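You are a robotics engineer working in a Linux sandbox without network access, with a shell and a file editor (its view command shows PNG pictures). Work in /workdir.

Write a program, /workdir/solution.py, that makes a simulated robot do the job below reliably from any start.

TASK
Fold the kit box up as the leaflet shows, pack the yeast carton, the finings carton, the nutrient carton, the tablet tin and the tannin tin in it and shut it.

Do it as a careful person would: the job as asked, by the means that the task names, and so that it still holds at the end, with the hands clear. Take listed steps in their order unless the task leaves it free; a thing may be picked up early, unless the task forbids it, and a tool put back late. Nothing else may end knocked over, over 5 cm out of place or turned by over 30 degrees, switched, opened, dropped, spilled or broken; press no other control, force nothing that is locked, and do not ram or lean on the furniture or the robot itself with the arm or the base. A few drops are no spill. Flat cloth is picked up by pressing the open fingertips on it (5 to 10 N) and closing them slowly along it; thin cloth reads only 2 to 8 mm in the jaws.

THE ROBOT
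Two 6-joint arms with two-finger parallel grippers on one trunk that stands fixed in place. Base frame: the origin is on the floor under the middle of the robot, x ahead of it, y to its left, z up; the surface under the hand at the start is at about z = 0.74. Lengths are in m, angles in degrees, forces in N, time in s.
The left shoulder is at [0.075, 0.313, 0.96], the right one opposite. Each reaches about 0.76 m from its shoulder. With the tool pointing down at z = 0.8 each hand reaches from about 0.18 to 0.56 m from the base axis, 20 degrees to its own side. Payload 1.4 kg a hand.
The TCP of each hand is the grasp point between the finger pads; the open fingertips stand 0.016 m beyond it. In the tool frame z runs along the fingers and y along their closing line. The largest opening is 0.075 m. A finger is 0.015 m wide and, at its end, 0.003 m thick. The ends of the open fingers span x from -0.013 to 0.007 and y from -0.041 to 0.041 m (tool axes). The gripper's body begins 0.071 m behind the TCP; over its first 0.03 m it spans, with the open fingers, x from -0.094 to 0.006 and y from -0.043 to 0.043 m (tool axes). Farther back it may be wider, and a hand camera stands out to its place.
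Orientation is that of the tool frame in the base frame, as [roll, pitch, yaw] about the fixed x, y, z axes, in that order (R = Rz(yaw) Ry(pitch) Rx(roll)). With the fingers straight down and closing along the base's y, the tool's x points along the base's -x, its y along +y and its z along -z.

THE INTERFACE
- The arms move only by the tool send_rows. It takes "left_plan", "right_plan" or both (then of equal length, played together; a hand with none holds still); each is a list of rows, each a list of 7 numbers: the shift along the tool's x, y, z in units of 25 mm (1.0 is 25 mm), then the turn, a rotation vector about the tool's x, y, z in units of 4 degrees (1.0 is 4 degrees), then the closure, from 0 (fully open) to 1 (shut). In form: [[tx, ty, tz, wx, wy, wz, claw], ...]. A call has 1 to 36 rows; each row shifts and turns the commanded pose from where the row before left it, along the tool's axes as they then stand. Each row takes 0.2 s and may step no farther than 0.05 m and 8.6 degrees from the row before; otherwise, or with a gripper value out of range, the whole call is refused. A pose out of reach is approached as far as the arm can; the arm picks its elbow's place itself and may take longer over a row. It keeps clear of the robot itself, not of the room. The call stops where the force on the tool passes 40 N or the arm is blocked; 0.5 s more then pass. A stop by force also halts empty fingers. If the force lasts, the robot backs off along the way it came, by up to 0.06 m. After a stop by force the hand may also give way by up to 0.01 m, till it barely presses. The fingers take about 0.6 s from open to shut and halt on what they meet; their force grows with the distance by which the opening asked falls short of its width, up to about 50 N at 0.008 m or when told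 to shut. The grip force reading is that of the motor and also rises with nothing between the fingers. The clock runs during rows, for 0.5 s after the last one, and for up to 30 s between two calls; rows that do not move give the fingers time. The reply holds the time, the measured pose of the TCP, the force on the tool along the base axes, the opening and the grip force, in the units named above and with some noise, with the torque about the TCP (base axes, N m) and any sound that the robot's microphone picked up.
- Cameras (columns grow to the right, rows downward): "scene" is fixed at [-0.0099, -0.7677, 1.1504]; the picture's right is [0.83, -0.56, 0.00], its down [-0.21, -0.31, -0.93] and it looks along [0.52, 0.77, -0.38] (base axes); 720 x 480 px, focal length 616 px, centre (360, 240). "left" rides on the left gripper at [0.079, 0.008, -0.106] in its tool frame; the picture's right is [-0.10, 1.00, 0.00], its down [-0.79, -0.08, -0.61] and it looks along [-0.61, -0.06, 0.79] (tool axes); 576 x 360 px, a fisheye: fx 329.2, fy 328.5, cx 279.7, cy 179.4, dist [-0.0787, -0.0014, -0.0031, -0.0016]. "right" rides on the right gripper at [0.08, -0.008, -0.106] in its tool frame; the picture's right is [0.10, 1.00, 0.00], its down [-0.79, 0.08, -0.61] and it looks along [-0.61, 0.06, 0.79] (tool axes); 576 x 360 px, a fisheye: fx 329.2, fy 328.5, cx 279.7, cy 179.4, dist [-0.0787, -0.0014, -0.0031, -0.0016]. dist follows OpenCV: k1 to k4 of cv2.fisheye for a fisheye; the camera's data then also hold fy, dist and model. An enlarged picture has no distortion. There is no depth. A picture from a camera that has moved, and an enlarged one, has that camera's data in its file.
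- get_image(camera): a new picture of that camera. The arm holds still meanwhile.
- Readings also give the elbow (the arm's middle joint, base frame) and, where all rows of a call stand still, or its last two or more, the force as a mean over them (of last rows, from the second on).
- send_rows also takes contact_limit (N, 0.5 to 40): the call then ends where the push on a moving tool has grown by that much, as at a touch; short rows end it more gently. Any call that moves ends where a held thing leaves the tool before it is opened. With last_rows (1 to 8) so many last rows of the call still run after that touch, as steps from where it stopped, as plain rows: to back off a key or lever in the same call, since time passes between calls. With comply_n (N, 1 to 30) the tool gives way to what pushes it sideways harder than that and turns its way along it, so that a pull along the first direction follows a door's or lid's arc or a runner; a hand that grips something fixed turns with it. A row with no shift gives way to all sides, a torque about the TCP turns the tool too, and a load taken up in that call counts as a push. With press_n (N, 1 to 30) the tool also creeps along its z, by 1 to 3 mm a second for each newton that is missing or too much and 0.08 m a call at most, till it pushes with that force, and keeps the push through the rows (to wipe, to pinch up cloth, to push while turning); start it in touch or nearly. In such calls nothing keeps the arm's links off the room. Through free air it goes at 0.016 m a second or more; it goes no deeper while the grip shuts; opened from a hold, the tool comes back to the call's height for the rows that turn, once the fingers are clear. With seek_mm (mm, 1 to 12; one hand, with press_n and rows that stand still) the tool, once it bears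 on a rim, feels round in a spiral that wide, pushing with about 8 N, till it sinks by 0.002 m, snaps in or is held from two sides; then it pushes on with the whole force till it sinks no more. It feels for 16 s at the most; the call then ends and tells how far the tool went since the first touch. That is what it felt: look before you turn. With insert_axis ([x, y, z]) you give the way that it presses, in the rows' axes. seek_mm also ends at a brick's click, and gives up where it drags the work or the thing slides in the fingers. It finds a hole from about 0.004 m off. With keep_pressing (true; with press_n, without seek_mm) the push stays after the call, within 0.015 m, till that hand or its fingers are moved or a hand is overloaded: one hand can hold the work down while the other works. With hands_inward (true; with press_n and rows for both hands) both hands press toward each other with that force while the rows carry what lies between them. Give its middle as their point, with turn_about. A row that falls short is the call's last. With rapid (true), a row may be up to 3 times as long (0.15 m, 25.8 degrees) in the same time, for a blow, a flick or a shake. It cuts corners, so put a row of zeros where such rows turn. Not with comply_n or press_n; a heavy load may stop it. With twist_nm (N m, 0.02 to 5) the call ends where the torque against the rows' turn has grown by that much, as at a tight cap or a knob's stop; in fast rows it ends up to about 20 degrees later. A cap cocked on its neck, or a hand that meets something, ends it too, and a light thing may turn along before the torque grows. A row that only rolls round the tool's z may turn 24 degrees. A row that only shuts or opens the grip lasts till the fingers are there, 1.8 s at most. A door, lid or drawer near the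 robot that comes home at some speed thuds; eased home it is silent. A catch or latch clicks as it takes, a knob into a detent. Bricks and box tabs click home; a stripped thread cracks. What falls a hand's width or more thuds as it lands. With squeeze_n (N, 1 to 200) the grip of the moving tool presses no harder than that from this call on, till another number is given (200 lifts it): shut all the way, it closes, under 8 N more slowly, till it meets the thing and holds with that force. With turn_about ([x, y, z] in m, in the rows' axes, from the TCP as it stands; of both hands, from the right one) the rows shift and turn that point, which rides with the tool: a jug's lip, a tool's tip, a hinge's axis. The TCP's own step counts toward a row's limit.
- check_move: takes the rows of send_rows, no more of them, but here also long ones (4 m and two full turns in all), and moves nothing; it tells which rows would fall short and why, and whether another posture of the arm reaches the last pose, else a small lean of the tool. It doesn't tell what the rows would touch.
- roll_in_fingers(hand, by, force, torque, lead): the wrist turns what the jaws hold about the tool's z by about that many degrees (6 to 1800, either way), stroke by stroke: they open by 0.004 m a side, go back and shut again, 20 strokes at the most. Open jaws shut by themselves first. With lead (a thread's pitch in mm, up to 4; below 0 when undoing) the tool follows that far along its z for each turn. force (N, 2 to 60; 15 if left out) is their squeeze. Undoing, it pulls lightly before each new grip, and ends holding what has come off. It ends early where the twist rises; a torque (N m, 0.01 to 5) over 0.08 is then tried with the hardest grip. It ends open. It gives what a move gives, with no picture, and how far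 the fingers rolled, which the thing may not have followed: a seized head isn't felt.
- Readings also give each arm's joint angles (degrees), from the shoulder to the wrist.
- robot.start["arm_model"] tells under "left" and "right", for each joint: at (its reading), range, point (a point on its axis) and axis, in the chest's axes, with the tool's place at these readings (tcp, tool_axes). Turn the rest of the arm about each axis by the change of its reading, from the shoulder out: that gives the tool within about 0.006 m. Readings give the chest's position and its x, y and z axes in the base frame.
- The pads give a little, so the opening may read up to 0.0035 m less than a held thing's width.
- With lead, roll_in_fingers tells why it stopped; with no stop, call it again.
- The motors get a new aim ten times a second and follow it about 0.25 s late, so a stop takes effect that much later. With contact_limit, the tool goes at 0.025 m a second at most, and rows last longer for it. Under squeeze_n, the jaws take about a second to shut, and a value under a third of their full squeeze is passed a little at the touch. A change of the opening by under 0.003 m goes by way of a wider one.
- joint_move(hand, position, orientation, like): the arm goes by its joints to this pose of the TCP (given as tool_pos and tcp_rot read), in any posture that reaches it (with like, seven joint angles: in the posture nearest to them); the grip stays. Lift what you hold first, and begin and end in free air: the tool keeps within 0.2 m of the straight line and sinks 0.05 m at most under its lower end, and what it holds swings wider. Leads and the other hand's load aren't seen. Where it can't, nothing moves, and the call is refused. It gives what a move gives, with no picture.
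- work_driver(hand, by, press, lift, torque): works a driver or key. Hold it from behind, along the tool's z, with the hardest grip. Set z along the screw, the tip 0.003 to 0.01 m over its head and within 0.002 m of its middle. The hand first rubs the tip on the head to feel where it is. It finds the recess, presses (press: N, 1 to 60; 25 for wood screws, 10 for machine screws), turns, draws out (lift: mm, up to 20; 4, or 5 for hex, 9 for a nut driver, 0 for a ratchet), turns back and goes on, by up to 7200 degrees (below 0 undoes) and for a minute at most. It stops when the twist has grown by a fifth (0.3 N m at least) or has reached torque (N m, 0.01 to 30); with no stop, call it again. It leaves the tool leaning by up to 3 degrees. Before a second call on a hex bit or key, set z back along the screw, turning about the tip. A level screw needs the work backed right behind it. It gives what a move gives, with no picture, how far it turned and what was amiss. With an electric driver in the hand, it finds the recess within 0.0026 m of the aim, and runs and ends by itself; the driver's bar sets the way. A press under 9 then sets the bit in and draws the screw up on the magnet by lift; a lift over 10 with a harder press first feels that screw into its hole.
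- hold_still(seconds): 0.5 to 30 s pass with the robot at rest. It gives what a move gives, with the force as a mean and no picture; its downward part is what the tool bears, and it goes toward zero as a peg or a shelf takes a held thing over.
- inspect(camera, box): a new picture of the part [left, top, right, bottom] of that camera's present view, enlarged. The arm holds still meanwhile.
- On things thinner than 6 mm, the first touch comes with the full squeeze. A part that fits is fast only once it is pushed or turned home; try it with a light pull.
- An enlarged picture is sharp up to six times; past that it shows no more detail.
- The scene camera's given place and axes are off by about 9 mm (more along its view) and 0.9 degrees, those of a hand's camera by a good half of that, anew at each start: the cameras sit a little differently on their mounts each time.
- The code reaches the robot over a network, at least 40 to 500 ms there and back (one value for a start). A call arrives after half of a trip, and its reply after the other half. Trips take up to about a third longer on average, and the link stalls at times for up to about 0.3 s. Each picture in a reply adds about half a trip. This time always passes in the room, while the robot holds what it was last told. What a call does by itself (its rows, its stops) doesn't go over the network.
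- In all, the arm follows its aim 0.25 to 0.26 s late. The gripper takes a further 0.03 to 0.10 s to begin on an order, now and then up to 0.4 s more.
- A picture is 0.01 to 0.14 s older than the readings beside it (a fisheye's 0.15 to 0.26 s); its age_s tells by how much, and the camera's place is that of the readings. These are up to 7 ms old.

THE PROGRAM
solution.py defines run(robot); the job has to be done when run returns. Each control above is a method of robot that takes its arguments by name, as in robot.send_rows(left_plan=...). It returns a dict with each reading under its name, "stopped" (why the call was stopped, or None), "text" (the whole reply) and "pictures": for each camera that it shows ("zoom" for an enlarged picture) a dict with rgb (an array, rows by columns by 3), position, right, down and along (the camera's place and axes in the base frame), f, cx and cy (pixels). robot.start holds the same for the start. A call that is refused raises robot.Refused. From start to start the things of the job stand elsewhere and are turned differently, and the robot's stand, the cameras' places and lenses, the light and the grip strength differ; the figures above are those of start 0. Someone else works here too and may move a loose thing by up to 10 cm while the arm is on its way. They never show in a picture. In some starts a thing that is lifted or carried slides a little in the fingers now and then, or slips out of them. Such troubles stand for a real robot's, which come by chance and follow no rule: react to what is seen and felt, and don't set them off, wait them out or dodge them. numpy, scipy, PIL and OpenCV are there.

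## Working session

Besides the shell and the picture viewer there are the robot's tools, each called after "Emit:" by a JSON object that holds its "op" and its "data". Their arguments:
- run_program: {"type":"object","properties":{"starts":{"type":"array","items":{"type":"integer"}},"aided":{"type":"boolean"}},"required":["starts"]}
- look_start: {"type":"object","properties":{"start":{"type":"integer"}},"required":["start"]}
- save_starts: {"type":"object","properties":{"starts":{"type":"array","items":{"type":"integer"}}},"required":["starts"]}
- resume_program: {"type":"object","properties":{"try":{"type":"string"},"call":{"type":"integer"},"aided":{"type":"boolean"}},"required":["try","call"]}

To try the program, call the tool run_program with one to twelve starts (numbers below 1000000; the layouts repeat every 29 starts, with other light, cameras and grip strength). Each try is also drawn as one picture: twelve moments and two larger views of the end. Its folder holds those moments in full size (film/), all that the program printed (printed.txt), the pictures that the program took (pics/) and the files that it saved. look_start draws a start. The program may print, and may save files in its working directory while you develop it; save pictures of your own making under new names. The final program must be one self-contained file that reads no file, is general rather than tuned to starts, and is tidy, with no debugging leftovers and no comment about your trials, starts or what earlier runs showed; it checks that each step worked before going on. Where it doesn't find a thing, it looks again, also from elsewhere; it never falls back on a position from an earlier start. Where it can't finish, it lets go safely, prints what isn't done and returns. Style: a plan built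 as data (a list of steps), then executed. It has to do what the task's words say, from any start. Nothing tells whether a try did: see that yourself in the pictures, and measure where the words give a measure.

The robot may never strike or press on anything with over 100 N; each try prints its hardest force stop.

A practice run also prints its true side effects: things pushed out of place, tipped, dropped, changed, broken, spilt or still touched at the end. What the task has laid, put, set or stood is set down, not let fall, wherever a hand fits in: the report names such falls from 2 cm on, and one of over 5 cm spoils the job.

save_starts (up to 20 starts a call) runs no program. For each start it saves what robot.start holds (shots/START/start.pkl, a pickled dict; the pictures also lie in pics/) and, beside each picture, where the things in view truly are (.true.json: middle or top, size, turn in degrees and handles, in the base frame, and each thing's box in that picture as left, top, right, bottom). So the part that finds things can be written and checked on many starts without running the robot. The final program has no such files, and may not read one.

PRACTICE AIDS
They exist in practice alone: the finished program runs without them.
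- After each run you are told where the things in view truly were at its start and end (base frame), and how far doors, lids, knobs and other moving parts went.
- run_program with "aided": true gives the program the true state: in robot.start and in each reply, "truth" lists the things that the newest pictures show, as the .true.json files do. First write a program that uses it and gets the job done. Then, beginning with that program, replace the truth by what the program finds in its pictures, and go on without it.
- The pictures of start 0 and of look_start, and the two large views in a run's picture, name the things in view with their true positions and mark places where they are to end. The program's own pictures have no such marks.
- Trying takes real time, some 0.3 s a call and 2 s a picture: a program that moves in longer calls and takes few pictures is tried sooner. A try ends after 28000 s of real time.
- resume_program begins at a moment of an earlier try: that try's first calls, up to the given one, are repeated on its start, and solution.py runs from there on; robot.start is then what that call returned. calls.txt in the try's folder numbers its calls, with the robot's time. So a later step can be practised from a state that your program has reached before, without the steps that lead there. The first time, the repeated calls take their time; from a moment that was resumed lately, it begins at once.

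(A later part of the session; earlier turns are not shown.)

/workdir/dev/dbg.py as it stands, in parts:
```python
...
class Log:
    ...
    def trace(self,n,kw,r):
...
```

```bash
cd /workdir; cat > dev/tr.sh <<'E'
#!/bin/bash
# tr.sh run from to : compact trace
d=$(ls -d /workdir/runs/$1* | head -1)
awk -v a=${2:-0} -v b=${3:-99999} '{ if ($1!="#") n=$1+0; if (n>=a && n<=b && ($0 ~ /STOP|=|\[/ || ($2!="travel" && $2!="trim" && $2!="locate"))) print }' $d/trace.txt | sed 's/ stroke//; s/-0\([,)]\)/0\1/g; s/,74[0-9],/,/' | cut -c1-${4:-150}
E
chmod +x dev/tr.sh; dev/tr.sh 034 0 175
```

```text
# side+ right 42 [0.09] [101.5  25.    0. ] [0. 1. 0.]
61 travel R(129,22,49) m(5,-3,-1) z(1,-1) F(-1,0,2) o59.9 g0 box=392,-80,173,0
63 R(128,24,8) m(-1,-1,0) z(-3,0) F(0,1,1) o64.9 g0
66 R(130,25,3) m(2,0,2) z(-2,0) F(-2,1,15) o64.7 g0
67 R(130,25,3) m(0,0,-10) z(-2,0) F(-2,4,5) o64.7 g0
68 squeeze R(125,24,3) m(2,-1,-6) z(-2,0) F(5,2,16) o48.4 g16
69 R(126,24,3) m(2,-1,-6) z(-2,0) F(5,1,18) o48.6 g16
70 R(126,24,3) m(2,-1,-6) z(-2,0) F(5,2,18) o48.6 g16
71 R(125,24,3) m(2,-1,-6) z(-2,0) F(5,1,17) o48.5 g17
72 R(118,25,18) m(-11,-4,-11) z(40,0) F(4,1,9) o42.8 g0 box=403,-80,172,0 side+=15
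73 R(123,26,12) m(0,-3,-6) z(20,0) F(-1,-2,4) o41.7 g0
74 R(137,26,57) m(0,0,-2) z(0,0) F(-1,-2,-1) o66.9 g0 box=410,-84,172,0
76 R(129,24,7) m(1,-1,-1) z(-3,0) F(-1,0,1) o66.9 g0
79 R(130,23,3) m(2,-2,2) z(-3,0) F(0,-1,17) o64.8 g0
80 R(131,23,3) m(1,-2,-10) z(-2,0) F(-1,1,2) o64.8 g0
81 squeeze R(126,22,3) m(7,-5,-7) z(-1,-1) F(3,1,10) o44.9 g12 box=406,-82,172,0
82 R(117,21,21) m(-2,-5,-8) z(41,0) F(4,1,8) o40.9 g9 side+=60
83 R(125,21,13) m(3,-2,-4) z(16,-1) F(0,-3,5) o40.3 g5 side+=35
84 R(132,25,57) m(0,2,-3) z(1,0) F(-2,-1,-1) o64.6 g0 box=407,-84,173,0 side+=28
86 R(126,27,8) m(-1,2,0) z(-3,0) F(0,0,0) o67.4 g0
88 R(128,24,3) m(1,-1,2) z(-2,0) F(-1,0,15) o62.3 g0
89 R(128,24,3) m(0,-1,-9) z(-2,0) F(-3,1,5) o62.0 g0
90 squeeze R(124,23,4) m(4,-3,-5) z(-1,0) F(2,2,12) o39.6 g16 box=405,-83,173,0 side+=30
91 R(113,22,19) m(-4,-3,-6) z(41,0) F(3,1,9) o33.8 g9 side+=78
92 squeeze R(116,23,27) m(-2,-3,7) z(43,0) F(3,1,11) o31.6 g2 box=414,-84,173,0 side+=76 STOP row 5 (right hand): the held thing left
93 squeeze R(110,24,31) m(0,-1,11) z(43,1) F(0,-1,1) o22.3 g6 box=406,-85,172,0 side+=87 STOP row 3 (right hand): the held thing left
94 squeeze R(107,24,28) m(-2,-1,7) z(43,1) F(-2,-3,14) o22.3 g6
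95 squeeze R(96,24,12) m(-9,-1,-4) z(42,1) F(1,0,10) o10.5 g2 side+=124 STOP row 7 (right hand): the held thing left
96 squeeze R(96,24,7) m(-10,-1,-9) z(41,1) F(-4,0,8) o10.3 g0
97 squeeze R(96,23,6) m(-5,0,-7) z(42,0) F(4,2,7) o2.3 g30 side+=131
98 R(101,24,8) m(7,7,-1) z(-4,1) F(0,0,9) o2.3 g31 box=403,-90,174,0 side+=85
99 R(106,18,51) m(-1,-1,-6) z(-1,0) F(1,0,-1) o26.2 g0 box=405,-90,173,0 side+=74
# {box: (405, -90, 742, 173.0, 0), side+: 73.9, back ear+: -0.3}
# arrange [0.05] [0.15] [  0. -30.   0.] 10.00
104 slide R(106,-2,24) m(-2,-2,1) z(-17,0) F(0,-1,2) o30.5 g0
106 squeeze R(106,1,22) m(0,1,-1) z(-17,0) F(0,0,1) o1.9 g59 box=403,-90,173,0 side+=72
107 slide R(106,1,23) m(-1,1,-3) z(-16,1) F(-1,-2,-1) o2.6 g20 box=404,-120,-177,0
108 trim R(106,1,27) m(-1,0,0) z(-17,0) F(0,-2,-1) o2.6 g20 box=405,-119,-177,1
109 slide R(106,2,21) m(-2,1,-2) z(-17,0) F(0,-1,1) o30.5 g0 box=405,-119,-177,0
110 slide R(108,3,75) m(-5,-2,2) z(-17,-1) F(1,0,-1) o30.5 g0 box=410,-117,-178,0
# side- right 49 [0.14] [-101.5   25.     0. ] [-0. -1. -0.]
115 R(-129,23,8) m(-1,-2,0) z(3,0) F(3,1,1) o65.3 g0
118 R(-125,27,-3) m(3,2,-4) z(3,0) F(4,2,14) o65.2 g0
119 R(-123,28,-5) m(2,3,-10) z(4,0) F(-2,0,16) o65.5 g0
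120 squeeze R(-119,27,-5) m(3,2,-8) z(4,0) F(-3,1,18) o55.3 g17 box=412,-117,-178,0
121 R(-121,27,-5) m(2,3,-8) z(4,0) F(-1,1,18) o55.3 g16
122 R(-120,28,-5) m(2,3,-8) z(4,0) F(-1,1,18) o55.3 g16
123 R(-120,28,-5) m(2,3,-8) z(4,0) F(-3,1,19) o55.3 g16
124 R(-108,28,15) m(7,2,-13) z(-46,0) F(6,3,18) o40.9 g0 box=407,-117,-178,0
125 R(-115,27,11) m(-2,2,-4) z(-27,0) F(2,0,8) o41.1 g0
126 R(-127,24,54) m(-2,0,1) z(-1,0) F(4,0,0) o65.1 g0 box=403,-118,-178,0
128 R(-130,24,8) m(-2,-1,0) z(2,0) F(4,1,1) o65.1 g0
131 R(-127,27,-3) m(1,2,-4) z(3,0) F(-1,1,15) o65.1 g0
132 R(-125,28,-4) m(2,3,-10) z(4,0) F(4,1,16) o65.0 g0
133 squeeze R(-120,25,-5) m(3,3,-8) z(4,0) F(-5,0,17) o54.3 g16 box=405,-118,-179,0
134 R(-122,26,-5) m(1,3,-8) z(4,0) F(-5,-1,16) o53.9 g17
135 R(-121,25,-5) m(2,3,-8) z(4,0) F(-5,0,16) o53.9 g16
136 R(-121,25,-5) m(2,3,-8) z(4,0) F(-4,0,16) o53.8 g16
137 R(-109,24,15) m(7,3,-13) z(-47,-1) F(6,3,17) o40.4 g0 box=399,-120,-179,0
138 R(-121,21,11) m(-6,0,-4) z(-28,0) F(1,-1,4) o41.0 g0
139 R(-133,22,52) m(-1,0,-1) z(-1,0) F(4,1,0) o64.9 g0 box=393,-121,-178,0
141 R(-129,22,7) m(-1,-3,-1) z(3,0) F(3,0,1) o64.9 g0
144 R(-127,30,-3) m(1,4,-4) z(3,0) F(1,2,14) o64.9 g0
145 R(-124,29,-4) m(3,4,-10) z(4,0) F(2,2,12) o64.9 g0
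146 squeeze R(-120,30,-5) m(4,4,-7) z(4,0) F(-5,1,17) o54.6 g16
147 R(-121,30,-5) m(3,4,-7) z(4,0) F(-4,1,16) o54.6 g16
148 R(-120,31,-5) m(3,5,-7) z(4,0) F(-5,0,16) o54.4 g16
149 R(-120,31,-4) m(4,5,-7) z(4,0) F(-4,1,17) o54.4 g18
150 R(-111,27,15) m(7,5,-12) z(-47,0) F(7,4,20) o40.5 g0 box=386,-122,-179,0
151 R(-121,25,12) m(-7,1,-3) z(-28,0) F(1,0,5) o41.0 g0 box=388,-121,-179,0
152 R(-131,22,53) m(-2,-1,1) z(-1,0) F(4,0,1) o64.0 g0 box=386,-121,-179,0
# side- right 49 [0.15] [-101.5    0.     0. ] [-0. -1. -0.]
157 R(-132,-3,9) m(-4,-3,1) z(2,0) F(3,0,0) o65.1 g0
160 R(-126,3,-3) m(2,3,-4) z(3,0) F(2,1,12) o65.1 g0
161 R(-124,4,-4) m(2,4,-8) z(4,0) F(2,0,11) o65.1 g0
162 squeeze R(-118,4,-5) m(6,4,-7) z(4,0) F(-4,-1,17) o54.2 g16
163 R(-120,4,-5) m(3,4,-6) z(4,0) F(-3,-1,16) o53.9 g16
164 R(-120,5,-5) m(4,5,-6) z(4,0) F(-4,-1,17) o54.1 g18
165 R(-120,5,-5) m(4,5,-6) z(4,0) F(-4,-1,17) o54.2 g17
166 R(-109,3,15) m(4,4,-10) z(-47,0) F(3,2,16) o40.4 g0 box=384,-122,-179,0
167 R(-121,-1,12) m(-7,0,-2) z(-28,0) F(2,0,7) o40.8 g0
168 R(-134,0,52) m(-3,1,1) z(-1,0) F(3,0,0) o65.0 g0 box=380,-122,-179,0
170 R(-131,1,10) m(-3,1,1) z(2,0) F(4,2,1) o65.0 g0
173 R(-127,3,-2) m(1,3,-4) z(3,0) F(1,2,16) o65.0 g0
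174 R(-125,4,-4) m(3,4,-11) z(4,1) F(2,2,11) o65.0 g0
175 squeeze R(-119,4,-5) m(4,4,-9) z(4,1) F(-4,1,17) o54.0 g17 box=382,-122,-179,0
```

```bash
cd /workdir; ls; ls dev; wc -l dev/*.py
```

```text
__pycache__
dev
pics
runs
shots
solution.py
start0
an1.py
an10.py
an11.py
an12.py
an13.py
an14.py
an15.py
an16.py
an2.py
an3.py
an4.py
an5.py
an6.py
an7.py
an8.py
an9.py
arms.py
build.sh
cam0.py
ck.sh
dbg.py
exp1.py
exp10.py
exp11.py
exp12.py
exp13.py
exp14.py
exp15.py
exp16.py
exp17.py
exp18.py
exp19.py
exp2.py
exp20.py
exp21.py
exp22.py
exp3.py
exp4.py
exp5.py
exp6.py
exp7.py
exp8.py
exp9.py
flat0.py
fold0.py
kin.py
lib.py
mock.py
model.py
mont.py
pinch0.py
pinch1.py
room.py
state.py
steps.py
survey.py
t1.py
t2.py
t3.py
t4.py
t_find.py
tr.sh
vision.py
    16 dev/an1.py
     9 dev/an10.py
    16 dev/an11.py
    12 dev/an12.py
     9 dev/an13.py
    12 dev/an14.py
    15 dev/an15.py
    20 dev/an16.py
     8 dev/an2.py
    13 dev/an3.py
    14 dev/an4.py
     9 dev/an5.py
    28 dev/an6.py
     7 dev/an7.py
    19 dev/an8.py
     9 dev/an9.py
   222 dev/arms.py
    19 dev/cam0.py
   106 dev/dbg.py
    39 dev/exp1.py
    21 dev/exp10.py
    20 dev/exp11.py
     6 dev/exp12.py
    18 dev/exp13.py
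     9 dev/exp14.py
    19 dev/exp15.py
    46 dev/exp16.py
    58 dev/exp17.py
    26 dev/exp18.py
    27 dev/exp19.py
    33 dev/exp2.py
     8 dev/exp20.py
    32 dev/exp21.py
    17 dev/exp22.py
    27 dev/exp3.py
    27 dev/exp4.py
    21 dev/exp5.py
    31 dev/exp6.py
    48 dev/exp7.py
    26 dev/exp8.py
    38 dev/exp9.py
    94 dev/flat0.py
   235 dev/fold0.py
   150 dev/kin.py
  1301 dev/lib.py
    29 dev/mock.py
    79 dev/model.py
    15 dev/mont.py
    19 dev/pinch0.py
    22 dev/pinch1.py
   100 dev/room.py
     1 dev/state.py
   411 dev/steps.py
   128 dev/survey.py
    14 dev/t1.py
    15 dev/t2.py
    16 dev/t3.py
     9 dev/t4.py
    13 dev/t_find.py
   211 dev/vision.py
  4022 total
```

```bash
cd /workdir/dev; cat steps.py
```

```text
# ---------------------------------------------------------------- ways of the hands at the box
def lifted(way, height):
    return Way(pose(position=height * UP) @ way.tool, way.opening)


class Crease:
    """A crease in cross-section: the inner fingertip pins the parent panel, the outer one works the flap.

    pin is that fingertip's distance from the crease, tilt the hand's lean toward the parent.
    """

    def __init__(self, box, name, along, camera_side):
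        self.frame, self.pin, self.level = box.frame(), 0.01, 0.0
        self.out = np.array([*PANELS[name][2], 0.0])
        across = np.abs(self.out[[1, 0, 2]])
        self.point = np.array([*PANELS[name][1], 0.0]) * np.abs(self.out) + along * across
        self.camera_side = camera_side * across

    def way(self, tilt, span, press=0.0, share=1.0, lift=0.0, pull=0.0, ask=None):
        """The hand with its jaws span apart; share of the press lies on the inner fingertip."""
        t = np.radians(tilt)
        closing, pointing = np.cos(t) * self.out + np.sin(t) * UP, np.sin(t) * self.out - np.cos(t) * UP
        tool = hand(self.point - self.pin * self.out + (CARD + self.level + lift) * UP + (span / 2 + 0.003) * closing,
                    pointing, self.camera_side)
        bearing = -np.sign(tool[:3, 1] @ closing) * (span / 2 + 0.002) * (2 * share - 1)
        return Way(self.frame @ tool, span if ask is None else ask,
                   self.frame[:3, :3] @ (-press * UP - pull * self.out), [0, bearing, TIP])

    def measure(self, arm):
        """Pin, height and tilt that the hand has now."""
        tool = inv(self.frame) @ arm.tool()
        closing = tool[:3, 1] * np.sign(tool[:3, 1] @ self.out)
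        corner = apply(tool, [0, 0, TIP]) - (arm.opening / 2 + 0.003) * closing
        return (self.point - corner) @ self.out, corner[2] - CARD, np.degrees(np.arcsin(closing[2]))


def hold_ways(box, point, away, lean, camera_side):
    """Shut fingertips on a point of the flat card, the hand leaning the way given (box frame)."""
    pointing = -np.sin(np.radians(lean)) * away - np.cos(np.radians(lean)) * UP
    way = Way(box.frame() @ hand([*point, CARD + 0.002], pointing, camera_side * np.cross(away, UP)), 0.0)
    return [lifted(way, 0.05), way]


def ear_ways(box, name, tool, brief=False):
    """Shut fingertips, turned as tool (box frame), that come down outside a standing ear and sweep it in."""
    side = PANELS[name][0]
    outward, onward = np.array([*PANELS[side][2], 0.0]), np.array([*PANELS[name][2], 0.0])
    fingers = hand_points(tool, 0.0)
    fingers = fingers[fingers[:, 2] < 0.034]
    wall = about(*crease(side), min(box.angles[side] + 3, 85))

    def way(fold, off=0.0, push=0.0, lift=0.0):
        frame = wall @ about(*crease(name), fold)
        middle = apply(frame, outward * 0.13 + onward * (EAR_Y + 0.036))
        normal = unit(frame[:3, 2] * [1, 1, 0])
        tip = middle - normal * ((fingers @ normal).max() + off) + (lift - 0.017) * UP
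        return Way(box.frame() @ pose(position=tip) @ tool, 0.0, box.frame()[:3, :3] @ normal * push)
    start = box.angles[name]
    if brief:
        return [way(start, 0.014, lift=0.06), way(start, 0.014), way(70), way(140), way(80, lift=0.06)]
    return ([way(start, 0.014, lift=0.06), way(start, 0.014)]
            + [way(fold, 0.0, 2) for fold in np.linspace(start + 5, 138, 14)] + [way(138, 0.0, 2)] * 2
            + [way(fold, lift=lift) for fold, lift in ((126, 0.0), (112, 0.003), (96, 0.012), (82, 0.03), (75, 0.06))])


def wall_grip(box, name, along, camera_side, lean):
    """The way to hold a standing side wall from above."""
    outward = np.array([*PANELS[name][2], 0.0])
    tool = hand(outward * 0.124 + [0, along, CARD / 2], turn(UP, lean) @ -outward, [0, camera_side, 0])
    return Way(box.panel(name) @ tool, 0.03)


class Front:
    """The front wall in cross-section: u runs outward from its crease, z up from the table."""

    def __init__(self, box, along, camera_side):
        self.frame, self.along, self.camera_side = box.frame(), along, camera_side

    def way(self, tip, lean, opening, push=(0, 0), ask=None):
        """The hand, leaning outward, with the middle of its fingertips at tip (u, z)."""
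        t = np.radians(lean)
        tool = hand([self.along, -END_Y - tip[0], tip[1]], [0, np.sin(t), -np.cos(t)], [self.camera_side, 0, 0])
        return Way(self.frame @ tool, opening if ask is None else ask, self.frame[:3, :3] @ [0, -push[0], push[1]])

    def raising(self, lean):
        """Shut fingertips go under the inner wall's lifted edge and carry the front wall up."""
        ways = [self.way((0.118, z), lean, 0.0) for z in (0.06, 0.012)]
        ways += [self.way((u, 0.003), lean, 0.0, (-1, -1)) for u in (0.112, 0.102, 0.092)]
        for angle, radius in zip(np.radians([5, 10, 16, 23, 30, 38, 46, 54, 62, 70, 78, 86, 92]),
                                 [0.087, 0.083, 0.08, 0.078] + [0.077] * 9):
            ways.append(self.way(radius * np.array([np.cos(angle), np.sin(angle)]), lean, 0.0,
                                 4.5 * np.array([-np.sin(angle + 0.2), np.cos(angle + 0.2)])))
        return ways

    def rolling(self, lean):
        """The leading fingertip rolls the inner wall over while the trailing one keeps the front wall upright."""
        ways = []
        for roll in np.arange(25, 156, 10.0):
            r = np.radians(roll)
            outer = np.array([np.cos(r), np.sin(r)])
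            lead = np.array([-0.0065 * min(1, roll / 90), 0.0505]) + 0.034 * np.array([-np.sin(r), np.cos(r)]) + 0.003 * outer
            tilt = min(lean, np.interp(roll, [45, 90, 130], [50, 25, 0]))
            across = np.array([np.cos(np.radians(tilt)), -np.sin(np.radians(tilt))])
            span = (0.003 - lead[0]) / across[0]
            ways.append(self.way(lead + across * span / 2, tilt, max(span - 0.003, 0.0),
                                 (-7, np.interp(roll, [25, 90, 150], [-3, -9, -6]))))
        return ways


FLAPS = {'side+': (0.0485, (0.0, -0.025, 0.025)), 'side-': (0.0485, (0.0, -0.025, 0.025)),
         'wing+': (0.04, (0.222, 0.205)), 'wing-': (0.04, (0.222, 0.205)),
         'flap': (0.04, (0.0, -0.03, 0.03)), 'inner': (0.0478, (0.0,))}


# ---------------------------------------------------------------- the work
GOOD = 0.15      # ease beyond this is of no use


class Option:
    """One way for an arm to do a piece of work, as a few of its poses."""

    def __init__(self, arm, ways, box, touch=(), cost=0.0, **how):
        self.arm, self.ways, self.cost, self.how = arm, ways, cost, how
        points = np.array([hand_points(way.tool, way.opening) for way in ways])
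        self.cap = min([GOOD] + [10 * slab.distance(points).min() + 0.02 for slab in panel_slabs(box, touch)])

    def rate(self, room, motions=np.eye(4)[None]):
        return np.minimum(room.ease(self.arm, self.ways, motions), self.cap) - self.cost


class Job:
    def __init__(self, robot, mover, box):
        self.robot, self.mover, self.box, self.room = robot, mover, box, Room()
        self.left, self.right = mover.arms['left'], mover.arms['right']
        self.arms = (self.right, self.left)

    # ---- getting about
    def other(self, arm):
        return self.right if arm is self.left else self.left

    def cloud(self, arm):
        return self.room.postures(arm, [Way(arm.tool(), arm.opening)])[1]

    def travel(self, arm, way):
        """Up, over and down to a way in free air, by the lowest route that is clear."""
        mover, here, other = self.mover, self.mover.here(arm), self.cloud(self.other(arm))
        slabs, routes = panel_slabs(self.box), []
        for clear in (0.05, 0.085, 0.12, 0.16, 0.2, 0.24):
            ends = [lifted(w, max(0.0, self.box.table + clear - hand_points(w.tool, w.opening)[:, 2].min())) for w in (here, way)]
            first, last = (arm.solve(w.tool, seed_for(arm, w.tool))[0] for w in ends)
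            route = [Way(arm.chain.forward(first + (last - first) * s), way.opening) for s in np.linspace(0.04, 0.96, 16)]
            points = self.room.postures(arm, route)[1]
            ease = min([0.1, self.room.ease(arm, route)[0] + 0.03, self.room.apart(points, other),
                        10 * (points[..., 2].min() - self.box.table - 0.02)]
                       + [10 * (slab.distance(points) - GIRTH).min() - 0.08 for slab in slabs])
            routes.append((ease - 0.3 * clear, first, last))
            if ease > 0.06:
                break
        _, first, last = max(routes, key=lambda route: route[0])
        if gap(here.tool, arm.chain.forward(first))[0] > 0.003:
            mover.line(arm, Way(arm.chain.forward(first), here.opening), free=True)
        mover.swing(arm, last, way.opening)
        if gap(way.tool, arm.chain.forward(last))[0] > 0.002:
            mover.line(arm, way, 0.012, free=True)

    def park(self, arm):
        """Draw the arm up and aside."""
        way = Way(hand([0.29, 0.5 if arm is self.left else -0.52, self.box.table + 0.18], -UP, [-1, 0, 0]), arm.asked)
        if gap(way.tool, arm.tool())[0] > 0.03:
            self.travel(arm, way)

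    def make_way(self, option):
        """Park the other arm if it is in this option's way."""
        other = self.other(option.arm)
        if self.room.apart(self.room.postures(option.arm, option.ways)[1], self.cloud(other)) < 0.7:
            self.park(other)

    def best(self, options):
        return max(options, key=lambda option: option.rate(self.room)[0])

    def best_pair(self, holds, works):
        """The hold and the work, for one arm each, that go best together."""
        pairs = []
        for arm in self.arms:
            tops = [sorted(((o.rate(self.room)[0], k, o) for k, o in enumerate(options) if o.arm is owner), reverse=True)[:6]
                    for options, owner in ((holds, self.other(arm)), (works, arm))]
            for (held, _, hold), (worked, _, work) in itertools.product(*tops):
                apart = self.room.apart(self.room.postures(hold.arm, hold.ways[-1:])[1], self.room.postures(arm, work.ways)[1])
                pairs.append((min(held, worked, apart - hold.cost) + 0.05 * (held + worked), hold, work))
        return max(pairs, key=lambda pair: pair[0])

    # ---- moving the box to where the arms work well
    def motions(self):
        """Shifts and turns of the box that keep it on the free table, and what each costs."""
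        centre, points = self.box.frame()[:3, 3], footprint(self.box)
        steps = np.array(list(itertools.product(np.arange(-0.14, 0.15, 0.02), np.arange(-0.12, 0.25, 0.03), range(-40, 41, 10))))
        turns = Rotation.from_euler('z', steps[:, 2:], degrees=True).as_matrix()
        motions = np.tile(np.eye(4), (len(steps), 1, 1))
        motions[:, :3, :3], motions[:, :3, 3] = turns, centre + steps * [1, 1, 0] - turns @ centre
        moved = points @ turns.transpose(0, 2, 1) + motions[:, None, :3, 3]
        now, end = self.room.margin(points).min(), self.room.margin(moved).min(1)
        fits = (end >= min(now, 0.015)) & (self.room.margin((moved + points) / 2).min(1) >= min(now, 0.01) - 0.005)
        length = np.linalg.norm(steps * [1, 1, 0.002], axis=1)
        cost = np.where(length > 1e-6, 0.03 + 0.2 * length, 0.0) + 2 * np.maximum(0, 0.035 - end)
        return motions[fits], cost[fits]

    def arrange(self, *choices):
        """Slide the box to where one of the choices goes best; each is a list of needs, each need a list of options."""
        def rate(motions):
            return np.max([np.min([np.max([option.rate(self.room, motions) for option in need], 0) for need in needs], 0)
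                           for needs in choices], 0)
        grips = [Option(arm, [lifted(way, 0.04), way], self.box, (name,), abs(lean) / 1000)
                 for name in ('side+', 'side-') if self.box.angles[name] > 50 for arm in self.arms
                 for way, lean in [(wall_grip(self.box, name, 0.0, side, lean), lean) for side in (1, -1) for lean in (0, -30, 30)]]
        if not grips or rate(np.eye(4)[None])[0] > 0.09 and self.room.margin(footprint(self.box)).min() > 0.015:
            return False
        motions, cost = self.motions()
        grips = [grip for grip in grips if grip.rate(self.room)[0] > -0.05]
        if not grips:
            return False
        holds = np.array([np.minimum(grip.rate(self.room, motions), grip.rate(self.room)) for grip in grips])
        chosen = np.argmax(np.minimum(rate(motions), holds.max(0) + 0.12) - cost)
        self.robot.say('arrange', rate(np.eye(4)[None]), rate(motions[[chosen]]), (apply(motions[chosen], self.box.frame()[:3, 3]) - self.box.frame()[:3, 3]) * 1000, np.degrees(rotvec(motions[chosen][:3, :3])[2]))
        if np.allclose(motions[chosen], np.eye(4)):
            return False
        self.slide(grips[np.argmax(holds[:, chosen])], motions[chosen])
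        return True

    def slide(self, grip, motion):
        arm, mover, (above, way) = grip.arm, self.mover, grip.ways
        self.make_way(Option(arm, [way, Way(motion @ way.tool, 0.03)], self.box))
        self.travel(arm, above)
        mover.line(arm, way, 0.012, free=True)
        mover.trim(arm, 0.002)
        self.squeeze(arm, Way(way.tool, 0.0), 20)
        start, end = Way(lifted(way, 0.003).tool, 0.0), Way(motion @ lifted(way, 0.003).tool, 0.0)
        mover.follow(arm, [start] + between(start, end, 0.01, 3), rest=2)
        mover.trim(arm, 0.003, 1)
        before = self.box.frame()
        mover.follow(arm, [Way(motion @ way.tool, 0.03)], rest=4)
        mover.line(arm, lifted(Way(motion @ way.tool, 0.03), 0.05), free=True)
        self.box.set_frame(motion @ before)
        self.locate(arm)

    # ---- folding a flap with one hand
    def flap_options(self, name):
        options = []
        for arm, along, side, lean in itertools.product(self.arms, FLAPS[name][1], (1, -1), (49, 42, 35)):
            c = Crease(self.box, name, along, side)
            ways = [c.way(0, 0.06, lift=0.045), c.way(-6, 0.06), c.way(lean + 2, 0.045), c.way(lean, 0.003)]
            options.append(Option(arm, ways, self.box, (name,), (49 - lean) / 140 + abs(along - FLAPS[name][1][0]) / 3, crease=c, lean=lean))
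        return options

    def squeeze(self, arm, way, force):
        """Close the jaws; card that yields ends the call early, so go on till they rest."""
        for _ in range(3):
            if not self.mover.follow(arm, [way], rest=6, squeeze_n=force):
                return

    def stroke(self, arm, name, crease, lean, attempt):
        """Grip a flap between its edge and its crease, and lean the hand toward the parent panel."""
        mover, length, rest = self.mover, FLAPS[name][0], self.box.angles[name]
        flat, reach = rest < 8, length * np.cos(np.radians(rest))
        crease.frame, crease.level, crease.pin = self.box.frame(), 0.0, 0.009
        wide = reach + crease.pin + 0.008 + min(rest, 30) / 10000
        mover.line(arm, crease.way(-2.8, wide, lift=0.007), 0.006, free=True)
        mover.trim(arm)
        mover.follow(arm, [crease.way(-2.8, wide, lift=0.003), crease.way(-2.8, wide, lift=0.001)]
                     + [crease.way(-2.8, wide, force, 0.4) for force in (3, 3, 6, 12)])
        press, share = (21, 0.45) if flat else (14, 0.7)
        crease.pin, crease.level, tilt = crease.measure(arm)
        crease.level += arm.force[2] / 1700
        mover.follow(arm, [crease.way(tilt, wide, press, share)])
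        crease.level += np.clip(arm.force[2] - press, -7, 7) / 2000
        crease.pin, ask = 0.003, reach - 0.007 if rest < 25 else reach - 0.01
        self.squeeze(arm, crease.way(tilt, reach - 0.002, press, share, pull=2 * flat, ask=ask), 20)
        while flat and arm.opening > length - 0.001 and share > 0.0:
            share -= 0.16
            mover.follow(arm, [crease.way(tilt, reach - 0.002, press, share, ask=ask)], rest=3)
        crease.pin, span = crease.measure(arm)[0], arm.opening
        leaned = 0
        if not flat or span > length - 0.0055:
            mover.follow(arm, [crease.way(tilt, span, press, 0.8, pull=2 * flat, ask=ask)]
                         + [crease.way(tilt + t, span, press - t * (press - 10) / 50, 1, pull=2 * flat, ask=ask)
                            for t in np.linspace(2, lean + 3, 10)])
            leaned = lean
        crease.pin = crease.measure(arm)[0]
        while rest > 17 and arm.opening > 0.005:
            span, ask = arm.opening, max(0.0, min(ask - 0.004, arm.opening - 0.012))
            crease.pin += 0.001
            self.squeeze(arm, crease.way(lean + 1, max(0.003, ask + 0.003), 9, ask=ask), 30)
            if arm.opening > span - 0.004:
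                break
        shut = arm.opening < 0.006
        crease.pin, span = crease.measure(arm)[0], arm.opening
        back = -6 if shut else max(0.0, leaned - 22 - rest / 3)
        mover.follow(arm, [crease.way(t, span, 6, ask=ask) for t in np.linspace(leaned, back, 7)])
        crease.pin, wide = crease.measure(arm)[0], span + 0.024
        crease.pin += 0.008
        mover.follow(arm, [crease.way(back, span + (wide - span) * s, lift=lift, ask=min(wide, FULL_OPENING))
                           for s, lift in ((0.4, 0.002), (1, 0.006), (1, 0.012))]
                     + [crease.way(back * (1 - s), wide, lift=0.012 + 0.036 * s, ask=min(wide, FULL_OPENING)) for s in (0.25, 0.5, 0.75, 1)])

    def fold_flap(self, name, least=66):
        crease = None
        for attempt in range(14):
            if self.box.angles[name] > least:
                return True
            if self.arrange([self.flap_options(name)]) or crease is None or attempt % 3 == 0:
                option = self.best(self.flap_options(name))
                arm, crease = option.arm, option.how['crease']
                self.robot.say(name, arm.side, option.how['lean'], option.rate(self.room), crease.point * 1000, crease.camera_side)
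                self.make_way(option)
                self.travel(arm, option.ways[0])
                self.locate(arm)
            self.stroke(arm, name, crease, option.how['lean'], attempt)
            self.locate(arm)
        return False

    # ---- work for two hands
    def hold_options(self, points):
        options = []
        for arm, point, lean, swing, side in itertools.product(self.arms, points, (30, 45), (0, 35, -20), (1, -1)):
            sign = 1 if arm is self.left else -1
            away = np.array([0, sign * np.sign(np.cos(self.box.place[2])), 0])
            options.append(Option(arm, hold_ways(self.box, point, turn(UP, sign * swing) @ away, lean, side), self.box, cost=lean / 5000))
        return options

    def hold_down(self, hold, force):
        """Press the shut fingertips on the flat card."""
        def at(lift, press=0.0):
            return Way(lifted(hold.ways[-1], lift).tool, 0.0, [0, 0, -press])
        arm = hold.arm
        self.make_way(hold)
        self.travel(arm, at(0.012))
        self.mover.follow(arm, [at(0.006), at(0.002), at(0, 3), at(0, 3), at(0, force / 2), at(0, force)], rest=2)
        if abs(arm.force[2] - force) > 3:
            self.mover.follow(arm, [at(0, 2 * force - arm.force[2])], rest=2)

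    def let_up(self, arm):
        here = Way(arm.tool(), arm.asked)
        self.mover.follow(arm, [lifted(here, lift) for lift in (0.004, 0.012, 0.03, 0.05, 0.07)])

    def ear_options(self, name):
        final = unit([PANELS[PANELS[name][0]][2][0], -PANELS[name][2][1], 0])
        options = []
        for arm, swing, lean in itertools.product(self.arms, range(-90, 91, 30), (0, 25)):
            away = unit((arm.chain.points[0] - self.box.frame()[:3, 3]) * [1, 1, 0]) @ self.box.frame()[:3, :3]
            tool = hand(np.zeros(3), -UP - np.tan(np.radians(lean)) * away, turn(UP, swing) @ final)
            options.append(Option(arm, ear_ways(self.box, name, tool, True), self.box, (name, PANELS[name][0]),
                                  abs(swing) / 2000 + lean / 800, tool=tool))
        return options

    def turn_ear(self, name):
        """One hand holds the blank down, the other sweeps the ear in."""
        points = [(0, y) for y in (-0.165, -0.06, 0.06, 0.2)]
        for _ in range(3):
            if self.box.angles[name] > 68:
                return True
            self.arrange([self.ear_options(name)])
            score, hold, work = self.best_pair(self.hold_options(points), self.ear_options(name))
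            arm = work.arm
            self.robot.say(name, arm.side, score, work.cost, apply(inv(self.box.frame()) @ hold.ways[-1].tool, [0, 0, TIP]) * 1000)
            self.hold_down(hold, 14)
            self.travel(arm, work.ways[0])
            self.locate(arm)
            ways = ear_ways(self.box, name, work.how['tool'])
            self.mover.line(arm, ways[1], 0.012, free=True)
            self.mover.follow(arm, ways[2:-5])
            self.mover.follow(arm, ways[-5:])
            self.let_up(hold.arm)
            self.locate(arm)
        return self.box.angles[name] > 60

    def front_options(self):
        worker = self.left if np.cos(self.box.place[2]) < 0 else self.right
        holds = [hold for hold in self.hold_options([(0, 0.0), (0, 0.015)]) if hold.arm is not worker]
        works = []
        for side, lean, along in itertools.product((1, -1), (45, 37), (0.0, -0.03, 0.03)):
            front = Front(self.box, along, side)
            works.append(Option(worker, front.raising(lean)[::4] + front.rolling(lean)[1::4], self.box,
                                ('inner', 'front ear+', 'front ear-'), (45 - lean) / 200 + abs(along), front=front, lean=lean))
        return holds, works

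    def roll_front(self):
        mover = self.mover
        self.arrange(self.front_options())
        score, hold, work = self.best_pair(*self.front_options())
        worker, front, lean = work.arm, work.how['front'], work.how['lean']
        self.robot.say('front', score, lean, front.along, front.camera_side)
        self.hold_down(hold, 20)
        self.travel(worker, work.ways[0])
        self.locate(worker)
        front.frame = self.box.frame()
        ways = front.raising(lean)
        mover.line(worker, ways[1], 0.012, free=True)
        mover.trim(worker)
        for part in (ways[2:5], ways[5:8], ways[8:12], ways[12:15], ways[15:]):
            mover.follow(worker, part)
        self.robot.zoom(apply(self.box.frame(), [0, -0.08, 0.04]), 0.1)
        ways = front.rolling(lean)
        for k in range(0, len(ways), 2):
            mover.follow(worker, ways[k:k + 2], squeeze_n=30)
            if k in (2, 6, 12): self.robot.get_image(camera=worker.side); self.robot.get_image(camera=hold.arm.side)
        self.squeeze(worker, front.way((-0.003, 0.022), 0, 0.009, (-7, -3), ask=0.0), 30)
        self.robot.get_image(camera=worker.side); self.robot.get_image(camera=hold.arm.side)
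        mover.follow(worker, [front.way((-0.003, 0.022), 0, 0.03)], rest=4)
        mover.line(worker, front.way((-0.003, 0.09), 0, 0.03), free=True)
        self.let_up(hold.arm)
```

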